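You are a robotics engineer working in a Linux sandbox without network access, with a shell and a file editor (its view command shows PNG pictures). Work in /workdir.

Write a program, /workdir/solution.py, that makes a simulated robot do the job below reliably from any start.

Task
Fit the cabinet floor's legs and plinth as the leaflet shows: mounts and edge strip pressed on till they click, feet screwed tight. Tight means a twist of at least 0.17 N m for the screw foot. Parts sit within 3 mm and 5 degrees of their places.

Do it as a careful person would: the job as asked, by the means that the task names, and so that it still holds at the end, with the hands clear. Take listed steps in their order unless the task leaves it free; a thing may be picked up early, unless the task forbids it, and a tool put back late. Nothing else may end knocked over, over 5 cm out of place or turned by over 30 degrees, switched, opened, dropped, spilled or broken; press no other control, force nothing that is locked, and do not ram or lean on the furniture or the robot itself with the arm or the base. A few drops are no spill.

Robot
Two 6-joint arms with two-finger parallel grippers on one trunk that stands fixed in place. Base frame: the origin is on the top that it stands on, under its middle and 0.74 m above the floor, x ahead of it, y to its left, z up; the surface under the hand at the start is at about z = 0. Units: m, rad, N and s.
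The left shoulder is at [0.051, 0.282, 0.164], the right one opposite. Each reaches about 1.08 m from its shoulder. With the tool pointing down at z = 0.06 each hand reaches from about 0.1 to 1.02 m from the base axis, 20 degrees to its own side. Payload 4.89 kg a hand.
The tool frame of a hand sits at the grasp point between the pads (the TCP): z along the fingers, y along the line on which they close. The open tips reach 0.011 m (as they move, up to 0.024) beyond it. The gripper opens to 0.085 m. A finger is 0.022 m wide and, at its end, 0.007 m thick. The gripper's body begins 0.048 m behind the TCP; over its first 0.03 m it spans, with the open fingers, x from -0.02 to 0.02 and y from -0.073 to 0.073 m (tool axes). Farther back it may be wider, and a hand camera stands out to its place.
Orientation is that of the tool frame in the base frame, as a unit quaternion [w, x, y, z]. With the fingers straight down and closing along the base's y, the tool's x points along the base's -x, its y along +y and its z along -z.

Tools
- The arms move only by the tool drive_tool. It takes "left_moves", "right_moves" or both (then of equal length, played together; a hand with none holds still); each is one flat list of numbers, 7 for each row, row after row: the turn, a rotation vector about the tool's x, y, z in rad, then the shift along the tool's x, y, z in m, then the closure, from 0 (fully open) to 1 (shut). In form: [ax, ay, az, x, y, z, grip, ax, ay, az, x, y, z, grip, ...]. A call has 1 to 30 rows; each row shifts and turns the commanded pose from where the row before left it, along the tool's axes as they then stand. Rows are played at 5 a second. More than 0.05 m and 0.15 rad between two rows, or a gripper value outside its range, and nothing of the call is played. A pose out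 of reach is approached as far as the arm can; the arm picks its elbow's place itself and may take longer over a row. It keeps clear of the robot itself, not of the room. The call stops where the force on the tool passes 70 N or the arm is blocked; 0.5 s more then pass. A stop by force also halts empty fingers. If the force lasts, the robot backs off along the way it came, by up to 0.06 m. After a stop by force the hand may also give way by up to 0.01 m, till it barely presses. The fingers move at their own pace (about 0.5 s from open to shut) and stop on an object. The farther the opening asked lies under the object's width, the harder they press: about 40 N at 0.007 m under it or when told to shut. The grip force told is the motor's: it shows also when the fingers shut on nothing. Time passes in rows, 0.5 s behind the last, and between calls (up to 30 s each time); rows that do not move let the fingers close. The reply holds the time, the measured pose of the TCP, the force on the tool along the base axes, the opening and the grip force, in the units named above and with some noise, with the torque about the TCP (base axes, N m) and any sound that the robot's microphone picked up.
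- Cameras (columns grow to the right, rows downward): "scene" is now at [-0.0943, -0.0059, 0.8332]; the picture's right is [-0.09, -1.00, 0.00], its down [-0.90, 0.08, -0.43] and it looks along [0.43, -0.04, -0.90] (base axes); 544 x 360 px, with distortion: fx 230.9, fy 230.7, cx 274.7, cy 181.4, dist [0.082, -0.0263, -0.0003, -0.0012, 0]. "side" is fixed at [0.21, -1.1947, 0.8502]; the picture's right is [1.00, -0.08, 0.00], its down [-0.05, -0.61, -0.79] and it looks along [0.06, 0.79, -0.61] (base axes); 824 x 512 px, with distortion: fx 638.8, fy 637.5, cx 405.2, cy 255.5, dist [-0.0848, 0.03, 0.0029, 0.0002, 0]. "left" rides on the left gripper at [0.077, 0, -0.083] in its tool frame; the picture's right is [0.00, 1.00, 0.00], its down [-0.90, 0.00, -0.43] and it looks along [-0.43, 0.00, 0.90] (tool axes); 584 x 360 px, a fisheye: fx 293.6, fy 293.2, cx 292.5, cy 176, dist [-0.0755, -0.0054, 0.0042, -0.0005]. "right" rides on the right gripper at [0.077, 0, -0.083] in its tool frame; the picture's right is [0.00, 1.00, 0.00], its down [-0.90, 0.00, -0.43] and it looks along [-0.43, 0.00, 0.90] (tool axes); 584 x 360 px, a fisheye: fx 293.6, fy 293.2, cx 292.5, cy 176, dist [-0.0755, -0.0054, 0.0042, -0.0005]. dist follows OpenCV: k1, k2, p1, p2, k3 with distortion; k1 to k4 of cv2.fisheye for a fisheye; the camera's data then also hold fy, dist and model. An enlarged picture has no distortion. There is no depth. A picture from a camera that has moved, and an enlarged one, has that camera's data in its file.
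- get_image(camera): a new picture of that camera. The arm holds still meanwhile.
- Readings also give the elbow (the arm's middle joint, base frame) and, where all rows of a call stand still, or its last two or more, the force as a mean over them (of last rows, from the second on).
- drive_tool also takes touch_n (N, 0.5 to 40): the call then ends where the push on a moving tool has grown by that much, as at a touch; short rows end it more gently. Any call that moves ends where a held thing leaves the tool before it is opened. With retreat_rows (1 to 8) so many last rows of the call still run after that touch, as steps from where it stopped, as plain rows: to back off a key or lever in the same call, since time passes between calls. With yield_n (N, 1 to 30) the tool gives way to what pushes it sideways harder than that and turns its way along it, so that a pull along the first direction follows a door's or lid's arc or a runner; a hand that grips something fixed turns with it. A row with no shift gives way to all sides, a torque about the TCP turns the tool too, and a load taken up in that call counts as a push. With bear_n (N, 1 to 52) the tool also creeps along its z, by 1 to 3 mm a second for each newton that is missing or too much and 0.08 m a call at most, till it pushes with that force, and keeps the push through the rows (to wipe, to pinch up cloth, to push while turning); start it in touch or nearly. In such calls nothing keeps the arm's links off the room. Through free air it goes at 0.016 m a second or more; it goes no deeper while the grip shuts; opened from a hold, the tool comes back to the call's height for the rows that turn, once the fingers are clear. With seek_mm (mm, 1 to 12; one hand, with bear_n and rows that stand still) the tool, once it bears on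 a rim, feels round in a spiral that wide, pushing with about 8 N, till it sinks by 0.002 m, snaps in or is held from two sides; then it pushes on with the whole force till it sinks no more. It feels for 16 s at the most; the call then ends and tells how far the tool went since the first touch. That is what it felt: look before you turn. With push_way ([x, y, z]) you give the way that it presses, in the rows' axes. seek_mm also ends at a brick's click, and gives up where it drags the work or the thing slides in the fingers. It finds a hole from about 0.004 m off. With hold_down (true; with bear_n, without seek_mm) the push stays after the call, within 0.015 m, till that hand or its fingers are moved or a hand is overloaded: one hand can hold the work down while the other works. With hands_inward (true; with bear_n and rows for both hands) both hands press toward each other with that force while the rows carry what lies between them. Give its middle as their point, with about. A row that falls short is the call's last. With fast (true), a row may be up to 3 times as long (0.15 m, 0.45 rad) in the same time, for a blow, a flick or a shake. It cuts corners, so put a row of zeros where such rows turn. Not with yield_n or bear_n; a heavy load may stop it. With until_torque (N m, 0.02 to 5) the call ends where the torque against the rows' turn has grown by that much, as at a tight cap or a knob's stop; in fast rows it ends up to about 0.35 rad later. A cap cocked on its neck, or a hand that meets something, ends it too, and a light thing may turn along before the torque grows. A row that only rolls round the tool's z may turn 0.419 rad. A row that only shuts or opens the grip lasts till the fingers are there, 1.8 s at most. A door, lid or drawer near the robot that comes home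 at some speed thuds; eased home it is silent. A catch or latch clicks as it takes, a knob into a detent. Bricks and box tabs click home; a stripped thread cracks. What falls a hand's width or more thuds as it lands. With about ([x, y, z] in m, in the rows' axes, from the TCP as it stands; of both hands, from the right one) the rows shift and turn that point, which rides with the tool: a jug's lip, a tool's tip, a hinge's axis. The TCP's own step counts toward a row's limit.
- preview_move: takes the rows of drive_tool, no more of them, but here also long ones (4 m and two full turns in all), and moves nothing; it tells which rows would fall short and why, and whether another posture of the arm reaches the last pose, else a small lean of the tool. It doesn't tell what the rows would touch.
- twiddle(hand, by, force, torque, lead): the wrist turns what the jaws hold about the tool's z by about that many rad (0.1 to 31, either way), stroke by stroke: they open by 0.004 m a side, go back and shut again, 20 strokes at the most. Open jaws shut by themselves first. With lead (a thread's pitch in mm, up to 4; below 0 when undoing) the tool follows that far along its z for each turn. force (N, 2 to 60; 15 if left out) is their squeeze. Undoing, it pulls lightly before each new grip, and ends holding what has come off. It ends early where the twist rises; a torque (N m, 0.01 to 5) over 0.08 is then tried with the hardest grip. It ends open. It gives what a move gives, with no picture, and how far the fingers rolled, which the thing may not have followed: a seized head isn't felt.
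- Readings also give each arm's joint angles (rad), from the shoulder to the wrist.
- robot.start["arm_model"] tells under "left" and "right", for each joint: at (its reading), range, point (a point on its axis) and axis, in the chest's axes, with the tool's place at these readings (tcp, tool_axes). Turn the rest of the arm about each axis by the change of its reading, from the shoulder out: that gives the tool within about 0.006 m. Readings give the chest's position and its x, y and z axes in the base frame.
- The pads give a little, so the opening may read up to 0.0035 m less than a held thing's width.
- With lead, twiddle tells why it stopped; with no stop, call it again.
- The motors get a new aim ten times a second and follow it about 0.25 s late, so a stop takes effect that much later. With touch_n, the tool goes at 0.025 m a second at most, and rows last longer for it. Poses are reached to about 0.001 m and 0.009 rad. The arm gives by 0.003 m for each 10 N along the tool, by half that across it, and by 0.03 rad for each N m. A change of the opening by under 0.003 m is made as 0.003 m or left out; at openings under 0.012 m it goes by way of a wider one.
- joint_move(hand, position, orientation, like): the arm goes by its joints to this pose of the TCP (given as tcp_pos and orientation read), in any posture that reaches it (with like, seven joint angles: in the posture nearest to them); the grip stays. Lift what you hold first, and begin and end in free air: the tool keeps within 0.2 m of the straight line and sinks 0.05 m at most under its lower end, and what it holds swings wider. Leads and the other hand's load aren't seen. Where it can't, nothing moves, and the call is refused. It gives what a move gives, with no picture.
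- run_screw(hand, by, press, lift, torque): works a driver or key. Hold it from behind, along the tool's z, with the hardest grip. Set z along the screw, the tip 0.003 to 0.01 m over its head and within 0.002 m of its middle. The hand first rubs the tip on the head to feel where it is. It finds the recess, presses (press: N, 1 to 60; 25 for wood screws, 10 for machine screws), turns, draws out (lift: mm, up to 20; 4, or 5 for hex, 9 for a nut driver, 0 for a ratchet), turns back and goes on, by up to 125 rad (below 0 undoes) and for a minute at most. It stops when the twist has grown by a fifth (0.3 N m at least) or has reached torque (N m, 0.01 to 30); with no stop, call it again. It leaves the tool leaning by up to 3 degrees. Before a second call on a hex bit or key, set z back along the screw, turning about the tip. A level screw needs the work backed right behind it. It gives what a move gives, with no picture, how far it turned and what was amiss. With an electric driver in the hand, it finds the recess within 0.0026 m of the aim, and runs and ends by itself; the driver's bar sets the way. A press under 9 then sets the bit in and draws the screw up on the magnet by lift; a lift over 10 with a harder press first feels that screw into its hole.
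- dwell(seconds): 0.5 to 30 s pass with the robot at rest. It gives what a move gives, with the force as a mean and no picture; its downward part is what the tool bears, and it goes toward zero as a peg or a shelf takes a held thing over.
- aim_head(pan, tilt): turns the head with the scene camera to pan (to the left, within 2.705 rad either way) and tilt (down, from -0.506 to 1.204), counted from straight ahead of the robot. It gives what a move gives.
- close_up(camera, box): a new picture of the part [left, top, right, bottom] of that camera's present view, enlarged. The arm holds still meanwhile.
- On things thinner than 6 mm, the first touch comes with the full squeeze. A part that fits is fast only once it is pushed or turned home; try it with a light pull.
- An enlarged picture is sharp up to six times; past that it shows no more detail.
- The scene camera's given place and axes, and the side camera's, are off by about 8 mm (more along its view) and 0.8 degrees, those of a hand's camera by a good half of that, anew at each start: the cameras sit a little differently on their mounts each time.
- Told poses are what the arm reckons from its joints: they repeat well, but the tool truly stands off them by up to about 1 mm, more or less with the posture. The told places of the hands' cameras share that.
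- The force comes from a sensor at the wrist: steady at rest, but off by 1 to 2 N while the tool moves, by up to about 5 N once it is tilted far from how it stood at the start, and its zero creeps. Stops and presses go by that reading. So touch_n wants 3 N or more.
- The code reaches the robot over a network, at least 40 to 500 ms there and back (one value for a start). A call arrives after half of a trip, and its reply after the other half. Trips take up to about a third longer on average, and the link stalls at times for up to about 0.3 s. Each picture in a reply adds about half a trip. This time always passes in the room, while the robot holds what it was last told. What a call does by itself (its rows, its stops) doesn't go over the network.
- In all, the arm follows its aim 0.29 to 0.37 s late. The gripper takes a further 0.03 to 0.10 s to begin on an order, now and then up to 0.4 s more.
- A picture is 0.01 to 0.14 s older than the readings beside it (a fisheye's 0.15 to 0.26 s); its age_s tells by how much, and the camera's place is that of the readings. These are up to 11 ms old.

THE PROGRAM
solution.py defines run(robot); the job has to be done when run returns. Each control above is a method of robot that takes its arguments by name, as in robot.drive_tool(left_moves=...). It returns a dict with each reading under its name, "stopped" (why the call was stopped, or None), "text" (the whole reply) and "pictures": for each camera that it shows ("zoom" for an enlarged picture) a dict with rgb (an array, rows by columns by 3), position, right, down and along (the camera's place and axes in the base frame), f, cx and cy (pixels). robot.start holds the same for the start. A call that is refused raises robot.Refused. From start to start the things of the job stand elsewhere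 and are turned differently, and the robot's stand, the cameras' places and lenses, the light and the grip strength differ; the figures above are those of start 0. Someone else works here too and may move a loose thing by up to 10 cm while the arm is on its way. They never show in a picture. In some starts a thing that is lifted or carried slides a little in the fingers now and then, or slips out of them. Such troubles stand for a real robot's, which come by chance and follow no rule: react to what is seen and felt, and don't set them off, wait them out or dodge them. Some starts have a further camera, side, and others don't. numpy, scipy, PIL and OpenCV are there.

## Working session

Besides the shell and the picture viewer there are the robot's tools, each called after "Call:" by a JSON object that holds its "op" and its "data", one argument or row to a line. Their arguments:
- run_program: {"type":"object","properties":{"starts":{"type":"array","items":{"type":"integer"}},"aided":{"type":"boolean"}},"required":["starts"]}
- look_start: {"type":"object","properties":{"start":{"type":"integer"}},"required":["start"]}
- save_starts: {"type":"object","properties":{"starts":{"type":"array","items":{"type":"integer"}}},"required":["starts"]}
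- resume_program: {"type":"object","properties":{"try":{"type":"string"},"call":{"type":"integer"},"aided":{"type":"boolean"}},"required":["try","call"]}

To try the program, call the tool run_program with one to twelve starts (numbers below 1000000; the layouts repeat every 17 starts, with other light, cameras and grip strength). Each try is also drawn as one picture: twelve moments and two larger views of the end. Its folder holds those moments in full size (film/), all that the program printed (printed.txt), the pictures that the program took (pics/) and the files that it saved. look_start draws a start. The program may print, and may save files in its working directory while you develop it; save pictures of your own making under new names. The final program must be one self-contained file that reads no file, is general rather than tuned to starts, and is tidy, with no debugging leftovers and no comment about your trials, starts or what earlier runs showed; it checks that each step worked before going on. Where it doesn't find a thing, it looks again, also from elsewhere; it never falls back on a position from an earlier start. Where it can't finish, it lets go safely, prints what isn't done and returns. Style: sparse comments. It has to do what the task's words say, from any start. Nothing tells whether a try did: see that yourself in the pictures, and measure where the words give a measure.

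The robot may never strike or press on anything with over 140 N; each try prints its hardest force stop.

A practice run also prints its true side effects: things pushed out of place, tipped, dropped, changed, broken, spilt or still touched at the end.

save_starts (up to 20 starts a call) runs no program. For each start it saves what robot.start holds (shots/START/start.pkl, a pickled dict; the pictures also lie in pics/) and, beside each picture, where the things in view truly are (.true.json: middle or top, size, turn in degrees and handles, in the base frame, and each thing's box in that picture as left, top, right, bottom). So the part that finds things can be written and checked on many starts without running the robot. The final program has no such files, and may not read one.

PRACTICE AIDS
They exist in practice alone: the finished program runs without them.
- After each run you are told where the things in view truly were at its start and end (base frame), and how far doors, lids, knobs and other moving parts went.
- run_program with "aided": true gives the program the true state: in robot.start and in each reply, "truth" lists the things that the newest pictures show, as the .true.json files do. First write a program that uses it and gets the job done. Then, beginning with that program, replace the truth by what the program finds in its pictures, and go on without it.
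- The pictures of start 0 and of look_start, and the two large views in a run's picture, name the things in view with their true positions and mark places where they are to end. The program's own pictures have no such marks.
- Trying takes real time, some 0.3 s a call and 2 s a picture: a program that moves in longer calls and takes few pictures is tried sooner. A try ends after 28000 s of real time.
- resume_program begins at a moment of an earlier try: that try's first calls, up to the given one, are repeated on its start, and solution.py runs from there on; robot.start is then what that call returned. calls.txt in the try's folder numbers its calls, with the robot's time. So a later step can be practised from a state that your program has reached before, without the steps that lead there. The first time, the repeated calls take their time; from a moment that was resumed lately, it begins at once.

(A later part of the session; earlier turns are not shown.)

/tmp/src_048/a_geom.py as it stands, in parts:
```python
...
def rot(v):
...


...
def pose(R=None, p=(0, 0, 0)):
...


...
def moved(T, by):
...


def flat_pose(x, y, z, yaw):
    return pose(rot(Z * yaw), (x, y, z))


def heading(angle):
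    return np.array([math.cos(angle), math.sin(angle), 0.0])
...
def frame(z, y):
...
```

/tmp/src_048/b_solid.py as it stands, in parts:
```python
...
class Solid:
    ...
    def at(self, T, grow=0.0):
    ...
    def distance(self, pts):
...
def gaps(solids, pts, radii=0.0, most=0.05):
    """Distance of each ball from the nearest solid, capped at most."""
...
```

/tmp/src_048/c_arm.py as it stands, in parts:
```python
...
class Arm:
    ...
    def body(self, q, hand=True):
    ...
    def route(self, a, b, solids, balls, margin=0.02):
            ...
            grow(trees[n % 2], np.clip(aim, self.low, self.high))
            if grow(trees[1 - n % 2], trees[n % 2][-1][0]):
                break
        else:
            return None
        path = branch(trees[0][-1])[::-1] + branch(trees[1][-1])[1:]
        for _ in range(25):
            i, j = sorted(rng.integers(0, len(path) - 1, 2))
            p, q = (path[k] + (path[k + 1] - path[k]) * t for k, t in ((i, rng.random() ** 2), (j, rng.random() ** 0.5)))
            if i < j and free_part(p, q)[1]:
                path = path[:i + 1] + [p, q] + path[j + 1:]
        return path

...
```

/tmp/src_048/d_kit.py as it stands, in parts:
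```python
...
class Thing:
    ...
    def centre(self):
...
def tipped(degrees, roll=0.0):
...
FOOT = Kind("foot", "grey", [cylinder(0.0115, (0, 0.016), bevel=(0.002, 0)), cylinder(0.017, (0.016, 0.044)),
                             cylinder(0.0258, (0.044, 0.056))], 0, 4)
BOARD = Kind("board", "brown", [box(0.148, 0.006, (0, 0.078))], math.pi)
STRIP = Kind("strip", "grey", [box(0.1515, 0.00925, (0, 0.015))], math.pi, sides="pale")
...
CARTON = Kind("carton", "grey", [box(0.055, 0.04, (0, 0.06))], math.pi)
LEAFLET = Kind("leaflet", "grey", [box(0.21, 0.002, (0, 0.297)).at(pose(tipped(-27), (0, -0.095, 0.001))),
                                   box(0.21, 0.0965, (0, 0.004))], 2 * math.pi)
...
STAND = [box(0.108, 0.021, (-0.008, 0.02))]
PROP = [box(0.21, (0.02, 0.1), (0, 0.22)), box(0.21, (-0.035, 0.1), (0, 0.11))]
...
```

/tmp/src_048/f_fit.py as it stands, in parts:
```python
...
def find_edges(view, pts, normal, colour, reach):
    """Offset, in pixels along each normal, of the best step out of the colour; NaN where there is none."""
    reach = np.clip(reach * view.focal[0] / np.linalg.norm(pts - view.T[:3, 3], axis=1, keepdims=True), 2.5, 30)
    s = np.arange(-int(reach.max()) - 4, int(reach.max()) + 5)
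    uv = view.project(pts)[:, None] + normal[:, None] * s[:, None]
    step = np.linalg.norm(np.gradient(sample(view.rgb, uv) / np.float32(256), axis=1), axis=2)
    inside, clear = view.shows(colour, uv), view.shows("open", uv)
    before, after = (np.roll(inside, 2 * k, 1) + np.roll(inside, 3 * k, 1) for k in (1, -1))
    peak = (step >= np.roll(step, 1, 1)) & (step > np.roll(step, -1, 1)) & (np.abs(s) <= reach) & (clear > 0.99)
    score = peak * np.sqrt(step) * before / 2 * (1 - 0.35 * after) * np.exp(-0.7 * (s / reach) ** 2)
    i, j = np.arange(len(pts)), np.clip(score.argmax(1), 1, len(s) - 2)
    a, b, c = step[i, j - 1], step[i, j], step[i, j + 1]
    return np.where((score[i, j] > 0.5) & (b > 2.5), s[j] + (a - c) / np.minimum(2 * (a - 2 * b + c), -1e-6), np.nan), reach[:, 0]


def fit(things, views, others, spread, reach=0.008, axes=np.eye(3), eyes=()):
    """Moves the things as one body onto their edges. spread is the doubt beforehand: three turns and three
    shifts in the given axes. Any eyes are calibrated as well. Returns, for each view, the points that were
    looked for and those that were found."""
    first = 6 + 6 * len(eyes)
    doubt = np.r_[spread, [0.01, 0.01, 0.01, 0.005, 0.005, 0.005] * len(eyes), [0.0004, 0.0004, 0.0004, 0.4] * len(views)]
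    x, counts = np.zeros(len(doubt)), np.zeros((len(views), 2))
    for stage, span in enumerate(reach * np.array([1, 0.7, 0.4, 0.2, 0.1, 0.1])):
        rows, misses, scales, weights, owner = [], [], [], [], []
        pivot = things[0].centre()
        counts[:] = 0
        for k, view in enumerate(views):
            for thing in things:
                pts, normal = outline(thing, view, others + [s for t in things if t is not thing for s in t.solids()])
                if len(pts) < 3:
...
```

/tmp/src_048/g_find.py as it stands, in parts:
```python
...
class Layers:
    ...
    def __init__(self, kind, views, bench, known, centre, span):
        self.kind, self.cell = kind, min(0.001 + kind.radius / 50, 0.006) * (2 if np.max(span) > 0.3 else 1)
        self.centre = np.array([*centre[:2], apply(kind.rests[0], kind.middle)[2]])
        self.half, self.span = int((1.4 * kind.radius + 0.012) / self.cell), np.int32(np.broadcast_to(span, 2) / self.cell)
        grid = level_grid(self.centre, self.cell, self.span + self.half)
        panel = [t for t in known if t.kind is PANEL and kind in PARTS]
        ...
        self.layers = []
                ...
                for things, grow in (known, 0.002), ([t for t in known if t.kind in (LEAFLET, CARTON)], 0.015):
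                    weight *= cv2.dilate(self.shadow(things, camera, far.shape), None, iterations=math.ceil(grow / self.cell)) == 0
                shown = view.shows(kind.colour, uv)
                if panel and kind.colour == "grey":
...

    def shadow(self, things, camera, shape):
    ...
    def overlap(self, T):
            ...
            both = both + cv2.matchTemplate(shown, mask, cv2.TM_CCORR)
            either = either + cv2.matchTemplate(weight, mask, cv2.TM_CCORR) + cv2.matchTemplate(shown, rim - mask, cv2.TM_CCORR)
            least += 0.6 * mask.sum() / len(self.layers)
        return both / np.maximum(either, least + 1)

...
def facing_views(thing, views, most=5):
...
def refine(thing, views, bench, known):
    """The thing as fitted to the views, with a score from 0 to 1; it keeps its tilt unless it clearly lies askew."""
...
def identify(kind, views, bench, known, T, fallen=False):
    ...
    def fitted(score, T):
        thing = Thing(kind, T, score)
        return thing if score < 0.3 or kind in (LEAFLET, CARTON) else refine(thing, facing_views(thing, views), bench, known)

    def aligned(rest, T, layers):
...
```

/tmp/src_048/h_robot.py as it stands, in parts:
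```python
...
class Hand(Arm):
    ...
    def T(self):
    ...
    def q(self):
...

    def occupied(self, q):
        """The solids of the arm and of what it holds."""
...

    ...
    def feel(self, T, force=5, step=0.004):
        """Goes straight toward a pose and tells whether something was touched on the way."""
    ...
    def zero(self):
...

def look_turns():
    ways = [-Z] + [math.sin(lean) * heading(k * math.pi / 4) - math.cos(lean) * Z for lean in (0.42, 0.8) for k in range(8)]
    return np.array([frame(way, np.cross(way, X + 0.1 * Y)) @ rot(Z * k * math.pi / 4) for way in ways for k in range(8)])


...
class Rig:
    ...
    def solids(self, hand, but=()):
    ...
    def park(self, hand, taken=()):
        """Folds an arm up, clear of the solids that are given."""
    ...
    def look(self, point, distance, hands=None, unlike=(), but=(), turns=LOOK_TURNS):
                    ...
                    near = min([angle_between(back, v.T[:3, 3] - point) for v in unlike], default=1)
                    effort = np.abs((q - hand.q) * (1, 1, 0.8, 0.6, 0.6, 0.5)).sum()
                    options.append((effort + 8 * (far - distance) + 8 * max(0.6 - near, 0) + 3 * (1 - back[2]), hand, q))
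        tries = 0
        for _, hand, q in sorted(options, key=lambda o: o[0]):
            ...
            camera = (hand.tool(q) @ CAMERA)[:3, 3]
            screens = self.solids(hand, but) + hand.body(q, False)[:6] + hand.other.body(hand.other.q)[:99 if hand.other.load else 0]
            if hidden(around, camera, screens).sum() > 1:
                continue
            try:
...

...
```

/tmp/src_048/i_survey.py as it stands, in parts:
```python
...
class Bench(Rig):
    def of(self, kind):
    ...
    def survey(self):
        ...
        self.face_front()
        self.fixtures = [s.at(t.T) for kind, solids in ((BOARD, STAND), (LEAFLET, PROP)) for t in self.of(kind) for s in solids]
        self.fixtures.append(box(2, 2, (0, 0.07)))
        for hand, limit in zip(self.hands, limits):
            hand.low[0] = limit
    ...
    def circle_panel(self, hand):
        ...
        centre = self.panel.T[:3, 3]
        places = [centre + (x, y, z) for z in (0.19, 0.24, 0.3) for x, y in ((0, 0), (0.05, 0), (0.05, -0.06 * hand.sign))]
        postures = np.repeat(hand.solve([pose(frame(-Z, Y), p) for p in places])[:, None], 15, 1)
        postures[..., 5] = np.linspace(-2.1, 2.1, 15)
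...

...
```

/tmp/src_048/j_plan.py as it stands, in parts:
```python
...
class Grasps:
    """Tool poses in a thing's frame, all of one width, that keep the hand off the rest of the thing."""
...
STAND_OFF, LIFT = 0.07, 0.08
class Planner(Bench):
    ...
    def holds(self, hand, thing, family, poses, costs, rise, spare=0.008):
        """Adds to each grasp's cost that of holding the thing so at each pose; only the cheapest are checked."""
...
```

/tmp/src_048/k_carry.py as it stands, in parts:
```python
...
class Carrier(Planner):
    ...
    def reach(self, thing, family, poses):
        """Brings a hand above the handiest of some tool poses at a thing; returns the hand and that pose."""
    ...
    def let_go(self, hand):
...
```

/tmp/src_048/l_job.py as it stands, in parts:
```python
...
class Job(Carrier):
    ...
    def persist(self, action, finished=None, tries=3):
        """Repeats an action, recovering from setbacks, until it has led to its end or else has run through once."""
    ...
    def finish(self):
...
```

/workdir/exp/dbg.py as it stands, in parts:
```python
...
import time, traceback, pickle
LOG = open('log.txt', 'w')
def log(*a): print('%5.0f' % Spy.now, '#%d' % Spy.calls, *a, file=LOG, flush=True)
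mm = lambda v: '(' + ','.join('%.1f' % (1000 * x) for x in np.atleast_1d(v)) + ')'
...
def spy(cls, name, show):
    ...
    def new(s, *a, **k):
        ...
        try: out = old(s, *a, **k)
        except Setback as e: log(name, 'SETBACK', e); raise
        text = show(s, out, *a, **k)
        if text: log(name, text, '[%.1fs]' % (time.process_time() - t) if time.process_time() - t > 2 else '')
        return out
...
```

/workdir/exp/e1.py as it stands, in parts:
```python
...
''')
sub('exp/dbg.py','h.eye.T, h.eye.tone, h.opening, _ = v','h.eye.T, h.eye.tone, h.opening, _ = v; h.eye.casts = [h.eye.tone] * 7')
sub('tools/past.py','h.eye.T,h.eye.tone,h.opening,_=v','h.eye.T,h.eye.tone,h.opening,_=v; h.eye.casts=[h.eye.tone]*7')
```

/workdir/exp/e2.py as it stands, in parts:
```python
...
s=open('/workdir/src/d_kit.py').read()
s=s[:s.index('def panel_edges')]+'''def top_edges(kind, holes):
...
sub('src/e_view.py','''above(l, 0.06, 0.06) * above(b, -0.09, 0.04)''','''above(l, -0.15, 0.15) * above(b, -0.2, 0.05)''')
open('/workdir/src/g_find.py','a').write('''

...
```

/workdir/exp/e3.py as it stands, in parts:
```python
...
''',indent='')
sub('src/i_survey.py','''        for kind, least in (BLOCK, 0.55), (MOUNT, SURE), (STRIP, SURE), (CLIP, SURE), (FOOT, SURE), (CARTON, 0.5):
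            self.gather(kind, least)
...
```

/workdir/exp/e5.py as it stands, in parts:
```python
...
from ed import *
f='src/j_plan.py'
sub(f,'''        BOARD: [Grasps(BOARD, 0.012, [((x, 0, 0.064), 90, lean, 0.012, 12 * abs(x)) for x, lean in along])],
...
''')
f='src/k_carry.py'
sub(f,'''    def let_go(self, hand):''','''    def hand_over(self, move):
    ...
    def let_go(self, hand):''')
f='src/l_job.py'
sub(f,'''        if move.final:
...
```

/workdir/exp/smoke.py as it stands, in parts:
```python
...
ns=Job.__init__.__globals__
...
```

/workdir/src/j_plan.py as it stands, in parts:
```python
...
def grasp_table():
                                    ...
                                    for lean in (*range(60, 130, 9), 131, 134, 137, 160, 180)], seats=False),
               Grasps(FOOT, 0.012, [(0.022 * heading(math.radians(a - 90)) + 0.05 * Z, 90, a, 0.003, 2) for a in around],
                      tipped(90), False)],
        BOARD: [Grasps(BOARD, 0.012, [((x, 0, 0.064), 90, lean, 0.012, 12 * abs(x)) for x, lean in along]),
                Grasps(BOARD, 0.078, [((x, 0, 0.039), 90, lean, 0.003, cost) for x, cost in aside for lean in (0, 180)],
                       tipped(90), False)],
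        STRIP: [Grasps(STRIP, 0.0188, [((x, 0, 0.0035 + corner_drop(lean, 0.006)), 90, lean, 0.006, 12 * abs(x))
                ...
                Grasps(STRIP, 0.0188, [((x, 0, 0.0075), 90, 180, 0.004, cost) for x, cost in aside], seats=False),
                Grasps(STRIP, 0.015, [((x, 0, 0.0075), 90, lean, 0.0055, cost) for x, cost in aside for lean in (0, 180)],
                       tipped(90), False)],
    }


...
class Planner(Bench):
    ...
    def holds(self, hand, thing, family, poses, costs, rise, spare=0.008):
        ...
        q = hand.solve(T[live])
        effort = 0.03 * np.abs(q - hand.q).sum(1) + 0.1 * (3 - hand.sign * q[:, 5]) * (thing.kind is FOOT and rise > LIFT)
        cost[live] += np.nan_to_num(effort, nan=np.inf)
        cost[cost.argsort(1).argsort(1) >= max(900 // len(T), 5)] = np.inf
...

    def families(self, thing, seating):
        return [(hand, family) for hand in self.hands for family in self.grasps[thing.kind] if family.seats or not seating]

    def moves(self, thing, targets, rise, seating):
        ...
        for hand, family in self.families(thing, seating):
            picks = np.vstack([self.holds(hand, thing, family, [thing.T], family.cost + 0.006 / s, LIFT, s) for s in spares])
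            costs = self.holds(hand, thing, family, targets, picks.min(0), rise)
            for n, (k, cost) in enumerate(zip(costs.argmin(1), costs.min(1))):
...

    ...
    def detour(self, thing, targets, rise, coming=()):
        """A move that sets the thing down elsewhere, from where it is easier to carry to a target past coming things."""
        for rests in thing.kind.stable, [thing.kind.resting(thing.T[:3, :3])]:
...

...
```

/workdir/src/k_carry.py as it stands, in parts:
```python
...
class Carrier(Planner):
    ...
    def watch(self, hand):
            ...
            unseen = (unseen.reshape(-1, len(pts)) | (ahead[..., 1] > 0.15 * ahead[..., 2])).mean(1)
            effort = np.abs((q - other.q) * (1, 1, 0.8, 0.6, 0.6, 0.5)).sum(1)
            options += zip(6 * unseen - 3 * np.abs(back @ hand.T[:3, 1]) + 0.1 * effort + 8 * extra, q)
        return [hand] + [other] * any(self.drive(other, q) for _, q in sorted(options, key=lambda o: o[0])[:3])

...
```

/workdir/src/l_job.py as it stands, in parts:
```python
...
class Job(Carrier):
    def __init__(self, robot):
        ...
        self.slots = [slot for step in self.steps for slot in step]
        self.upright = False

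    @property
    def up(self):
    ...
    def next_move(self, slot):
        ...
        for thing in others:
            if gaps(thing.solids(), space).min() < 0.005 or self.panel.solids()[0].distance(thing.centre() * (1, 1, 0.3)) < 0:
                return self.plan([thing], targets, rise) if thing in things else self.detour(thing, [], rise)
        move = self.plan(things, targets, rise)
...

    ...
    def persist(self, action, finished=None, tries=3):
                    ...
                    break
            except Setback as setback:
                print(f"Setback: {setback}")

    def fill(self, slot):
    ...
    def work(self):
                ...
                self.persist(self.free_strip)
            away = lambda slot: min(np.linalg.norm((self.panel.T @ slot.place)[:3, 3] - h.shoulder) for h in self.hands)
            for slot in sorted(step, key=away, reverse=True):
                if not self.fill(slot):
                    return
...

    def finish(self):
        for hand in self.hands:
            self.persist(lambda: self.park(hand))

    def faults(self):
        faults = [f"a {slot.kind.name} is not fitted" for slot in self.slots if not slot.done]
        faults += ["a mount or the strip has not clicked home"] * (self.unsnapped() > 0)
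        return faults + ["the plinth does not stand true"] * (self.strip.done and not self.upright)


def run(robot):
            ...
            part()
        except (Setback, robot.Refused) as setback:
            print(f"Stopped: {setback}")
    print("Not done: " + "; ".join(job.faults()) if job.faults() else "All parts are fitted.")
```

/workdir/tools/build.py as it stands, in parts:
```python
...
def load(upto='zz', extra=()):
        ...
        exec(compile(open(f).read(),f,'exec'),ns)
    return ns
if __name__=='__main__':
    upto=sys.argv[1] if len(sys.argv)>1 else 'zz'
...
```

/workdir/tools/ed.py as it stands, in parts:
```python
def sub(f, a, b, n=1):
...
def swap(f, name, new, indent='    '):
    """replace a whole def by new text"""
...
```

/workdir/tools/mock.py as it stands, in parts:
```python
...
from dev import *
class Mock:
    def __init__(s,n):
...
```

```bash
cd /workdir && grep -l flat_pose exp/*.py tools/*.py | tr '\n' ' '; python - <<'E'
import sys; sys.path.insert(0,'tools')
from ed import *
sub('src/a_geom.py','''def flat_pose(x, y, z, yaw):
    return pose(rot(Z * yaw), (x, y, z))


''','')
sub('exp/dbg.py',"LOG = open('log.txt', 'w')","LOG = open('log.txt', 'w')\nflat_pose = lambda x, y, z, yaw: pose(rot(Z * yaw), (x, y, z))")
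sub('tools/build.py',"    return ns\n","    ns['flat_pose'] = lambda x, y, z, yaw: ns['pose'](ns['rot'](ns['Z'] * yaw), (x, y, z))\n    return ns\n")
sub('src/c_arm.py','''            p, q = (path[k] + (path[k + 1] - path[k]) * t for k, t in ((i, rng.random() ** 2), (j, rng.random() ** 0.5)))
''','''            p, q = (path[k] + (path[k + 1] - path[k]) * rng.random() ** power for k, power in ((i, 2), (j, 0.5)))
''')
sub('src/f_fit.py','''    return np.where((score[i, j] > 0.5) & (b > 2.5), s[j] + (a - c) / np.minimum(2 * (a - 2 * b + c), -1e-6), np.nan), reach[:, 0]
''','''    offset = s[j] + (a - c) / np.minimum(2 * (a - 2 * b + c), -1e-6)
    return np.where((score[i, j] > 0.5) & (b > 2.5), offset, np.nan), reach[:, 0]
''')
sub('src/f_fit.py','''    doubt = np.r_[spread, [0.01, 0.01, 0.01, 0.005, 0.005, 0.005] * len(eyes), [0.0004, 0.0004, 0.0004, 0.4] * len(views)]
''','''    doubt = np.r_[spread, ([0.01] * 3 + [0.005] * 3) * len(eyes), ([0.0004] * 3 + [0.4]) * len(views)]
''')
sub('src/g_find.py','''        self.half, self.span = int((1.4 * kind.radius + 0.012) / self.cell), np.int32(np.broadcast_to(span, 2) / self.cell)
''','''        self.half = int((1.4 * kind.radius + 0.012) / self.cell)
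        self.span = np.int32(np.broadcast_to(span, 2) / self.cell)
''')
sub('src/g_find.py','''                    weight *= cv2.dilate(self.shadow(things, camera, far.shape), None, iterations=math.ceil(grow / self.cell)) == 0
''','''                    shadow = self.shadow(things, camera, far.shape)
                    weight *= cv2.dilate(shadow, None, iterations=math.ceil(grow / self.cell)) == 0
''')
sub('src/g_find.py','''            either = either + cv2.matchTemplate(weight, mask, cv2.TM_CCORR) + cv2.matchTemplate(shown, rim - mask, cv2.TM_CCORR)
''','''            spilt = cv2.matchTemplate(shown, rim - mask, cv2.TM_CCORR)
            either = either + cv2.matchTemplate(weight, mask, cv2.TM_CCORR) + spilt
''')
sub('src/g_find.py','''        return thing if score < 0.3 or kind in (LEAFLET, CARTON) else refine(thing, facing_views(thing, views), bench, known)
''','''        if score < 0.3 or kind in (LEAFLET, CARTON):
            return thing
        return refine(thing, facing_views(thing, views), bench, known)
''')
swap('src/h_robot.py','look_turns','''def look_turns():
    around = np.arange(8) * math.pi / 4
    ways = [-Z] + [math.sin(lean) * heading(a) - math.cos(lean) * Z for lean in (0.42, 0.8) for a in around]
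    return np.array([frame(way, np.cross(way, X + 0.1 * Y)) @ rot(Z * a) for way in ways for a in around])''','')
sub('src/h_robot.py','''                    effort = np.abs((q - hand.q) * (1, 1, 0.8, 0.6, 0.6, 0.5)).sum()
                    options.append((effort + 8 * (far - distance) + 8 * max(0.6 - near, 0) + 3 * (1 - back[2]), hand, q))
''','''                    cost = hand.effort(q) + 8 * (far - distance) + 8 * max(0.6 - near, 0) + 3 * (1 - back[2])
                    options.append((cost, hand, q))
''')
sub('src/h_robot.py','''    def occupied(self, q):''','''    def effort(self, q):
        return np.abs((q - self.q) * (1, 1, 0.8, 0.6, 0.6, 0.5)).sum(-1)

    def occupied(self, q):''')
sub('src/k_carry.py','''            effort = np.abs((q - other.q) * (1, 1, 0.8, 0.6, 0.6, 0.5)).sum(1)
            options += zip(6 * unseen - 3 * np.abs(back @ hand.T[:3, 1]) + 0.1 * effort + 8 * extra, q)
''','''            options += zip(6 * unseen - 3 * np.abs(back @ hand.T[:3, 1]) + 0.1 * other.effort(q) + 8 * extra, q)
''')
sub('src/h_robot.py','''            screens = self.solids(hand, but) + hand.body(q, False)[:6] + hand.other.body(hand.other.q)[:99 if hand.other.load else 0]
''','''            screens = self.solids(hand, but) + hand.body(q, False)[:6]
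            screens += hand.other.body(hand.other.q) if hand.other.load else []
''')
sub('src/i_survey.py','''        self.fixtures = [s.at(t.T) for kind, solids in ((BOARD, STAND), (LEAFLET, PROP)) for t in self.of(kind) for s in solids]
''','''        self.fixtures = [s.at(t.T) for kind, solids in ((BOARD, STAND), (LEAFLET, PROP))
                         for t in self.of(kind) for s in solids]
''')
sub('src/i_survey.py','''        places = [centre + (x, y, z) for z in (0.19, 0.24, 0.3) for x, y in ((0, 0), (0.05, 0), (0.05, -0.06 * hand.sign))]
''','''        places = [centre + (x, y * hand.sign, z) for z in (0.19, 0.24, 0.3)
                  for x, y in ((0, 0), (0.05, 0), (0.05, -0.06))]
''')
sub('src/j_plan.py','''                Grasps(BOARD, 0.078, [((x, 0, 0.039), 90, lean, 0.003, cost) for x, cost in aside for lean in (0, 180)],
                       tipped(90), False)],''','''                Grasps(BOARD, 0.078, [((x, 0, 0.039), 90, lean, 0.003, cost) for x, cost in aside
                                      for lean in (0, 180)], tipped(90), False)],''')
sub('src/j_plan.py','''                Grasps(STRIP, 0.015, [((x, 0, 0.0075), 90, lean, 0.0055, cost) for x, cost in aside for lean in (0, 180)],
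                       tipped(90), False)],''','''                Grasps(STRIP, 0.015, [((x, 0, 0.0075), 90, lean, 0.0055, cost) for x, cost in aside
                                      for lean in (0, 180)], tipped(90), False)],''')
sub('src/j_plan.py','''               Grasps(FOOT, 0.012, [(0.022 * heading(math.radians(a - 90)) + 0.05 * Z, 90, a, 0.003, 2) for a in around],
                      tipped(90), False)],''','''               Grasps(FOOT, 0.012, [(0.022 * heading(math.radians(a - 90)) + 0.05 * Z, 90, a, 0.003, 2)
                                    for a in around], tipped(90), False)],''')
sub('src/j_plan.py','''        effort = 0.03 * np.abs(q - hand.q).sum(1) + 0.1 * (3 - hand.sign * q[:, 5]) * (thing.kind is FOOT and rise > LIFT)
''','''        unwinding = (3 - hand.sign * q[:, 5]) * (thing.kind is FOOT and rise > LIFT)
        effort = 0.03 * np.abs(q - hand.q).sum(1) + 0.1 * unwinding
''')
sub('src/j_plan.py','''        return [(hand, family) for hand in self.hands for family in self.grasps[thing.kind] if family.seats or not seating]
''','''        families = [family for family in self.grasps[thing.kind] if family.seats or not seating]
        return [(hand, family) for hand in self.hands for family in families]
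''')
sub('src/j_plan.py','''            picks = np.vstack([self.holds(hand, thing, family, [thing.T], family.cost + 0.006 / s, LIFT, s) for s in spares])
''','''            picks = np.vstack([self.holds(hand, thing, family, [thing.T], family.cost + 0.006 / spare, LIFT, spare)
                               for spare in spares])
''')
sub('src/j_plan.py','''"""A move that sets the thing down elsewhere, from where it is easier to carry to a target past coming things."""''','''"""A move that sets the thing down where it is easier to carry to a target, past things still to come."""''')
sub('src/l_job.py','''            if gaps(thing.solids(), space).min() < 0.005 or self.panel.solids()[0].distance(thing.centre() * (1, 1, 0.3)) < 0:
''','''            on_panel = self.panel.solids()[0].distance(thing.centre() * (1, 1, 0.3)) < 0
            if on_panel or gaps(thing.solids(), space).min() < 0.005:
''')
sub('src/l_job.py','''            away = lambda slot: min(np.linalg.norm((self.panel.T @ slot.place)[:3, 3] - h.shoulder) for h in self.hands)
            for slot in sorted(step, key=away, reverse=True):
''','''            away = lambda slot: min(np.linalg.norm((self.panel.T @ slot.place)[:3, 3] - h.shoulder) for h in self.hands)
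            for slot in sorted(step, key=away, reverse=True):
''')
# safety net
sub('src/l_job.py','''            except Setback as setback:
                print(f"Setback: {setback}")
''','''            except self.hitches as hitch:
                print(f"Setback: {hitch}")
''')
sub('src/l_job.py','''        self.upright = False

    @property''','''        self.upright, self.hitches = False, (Setback, robot.Refused, ValueError, LookupError)

    @property''')
swap('src/l_job.py','finish','''    def finish(self):
        """Folds the arms up; a thing for which no free place is found is lowered where it is."""
        self.persist(self.recover)
        for hand in self.hands:
            if hand.load:
                hand.zero()
                hand.feel(moved(hand.T, -Z * hand.T[2, 3]), 4)
                self.let_go(hand)
        for hand in self.hands:
            self.persist(lambda: self.park(hand))''')
sub('src/l_job.py','''        except (Setback, robot.Refused) as setback:
            print(f"Stopped: {setback}")''','''        except job.hitches as hitch:
            print(f"Stopped: {hitch}")''')
sub('exp/dbg.py',"        except Setback as e: log(name, 'SETBACK', e); raise\n","        except Setback as e: log(name, 'SETBACK', e); raise\n        except Exception: log(name, 'SETBACK XBUG', traceback.format_exc()); raise\n")
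E
grep -n '.\{121,\}' src/*.py | cut -c1-160; python tools/build.py zz exp/dbg.py; OMP_NUM_THREADS=1 timeout 500 python exp/smoke.py 0 2>&1 | tail -8
```

```text
exp/cal1.py exp/col.py exp/dbg.py exp/meas.py exp/s1.py exp/s13.py exp/sol_037.py exp/sol_038.py exp/x1.py tools/dev.py tools/mock.py Traceback (most recent call last):
  File "/workdir/exp/smoke.py", line 5, in <module>
    n=int(sys.argv[1]); R=Mock(n); J=Job(R); world=true_world(n)
                                     ~~~^^^
  File "/workdir/src/l_job.py", line 30, in __init__
    self.upright, self.hitches = False, (Setback, robot.Refused, ValueError, LookupError)
                                                  ^^^^^^^^^^^^^
AttributeError: 'Mock' object has no attribute 'Refused'
```

```bash
cd /workdir && sed -n 1,20p tools/mock.py | cut -c1-150; sed -i 's/^class Mock:/class Mock:\n    class Refused(Exception): pass/' tools/mock.py; OMP_NUM_THREADS=1 timeout 500 python exp/smoke.py 0 2>&1 | tail -8
```

```text
"""Kinematic stand-in for the robot, with the things at their true places."""
import sys; sys.path[:0]=['/workdir/tools']
from dev import *
class Mock:
    def __init__(s,n):
        s.start=pickle.load(open(f'/workdir/shots/{n}/start.pkl','rb')); s.r=dict(s.start); s.A={k:Arm(k,s.start) for k in('left','right')}
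        s.T={k:s.A[k].tool(np.delete(s.start[k+'_joint angles'],2)) for k in s.A}; s.r['stopped']=None
    def drive_tool(s,**kw):
        for k in s.A:
            rows=np.reshape(kw.get(k+'_moves',[]),(-1,7)); assert len(rows)<=30
            if not len(rows): continue
            for r in rows:
                assert (np.linalg.norm(r[:3])<=0.15 or (np.abs(r[[0,1,3,4,5]]).max()==0 and abs(r[2])<0.419)) and np.linalg.norm(r[3:6])<=0.05,r
                s.T[k]=s.T[k]@pose(rot(r[:3]),r[3:6]); s.r['time']+=0.2
            a=s.A[k]; lo,hi=a.low.copy(),a.high.copy(); a.low=lo-0.08; a.high=hi+0.08; q=a.solve(s.T[k])[0]; a.low,a.high=lo,hi; assert not np.isnan(q
            s.r[k+'_joint angles']=np.insert(q,2,0); s.r[k+'_tcp_pos']=s.T[k][:3,3]; s.r[k+'_orientation']=np.roll(Rotation.from_matrix(s.T[k][:3,:3])
        return dict(s.r)
    def get_image(s,camera):
        p=dict(s.start['pictures'][camera]); C=s.T[camera]@CAMERA; p.update(position=C[:3,3],right=C[:3,0],down=C[:3,1],along=C[:3,2]); s.r['time']+=0
        return dict(stopped=None,pictures={camera:p})
m True 122/1s | m True 158/0s | m True 227/2s | m True 294/2s | c True 330/1s | c True 370/1s | f True 481/3s | f True 592/2s | f True 699/1s | f True 806/1s | b True 842/1s | s True 912/1s | end 917.8000000000402
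```

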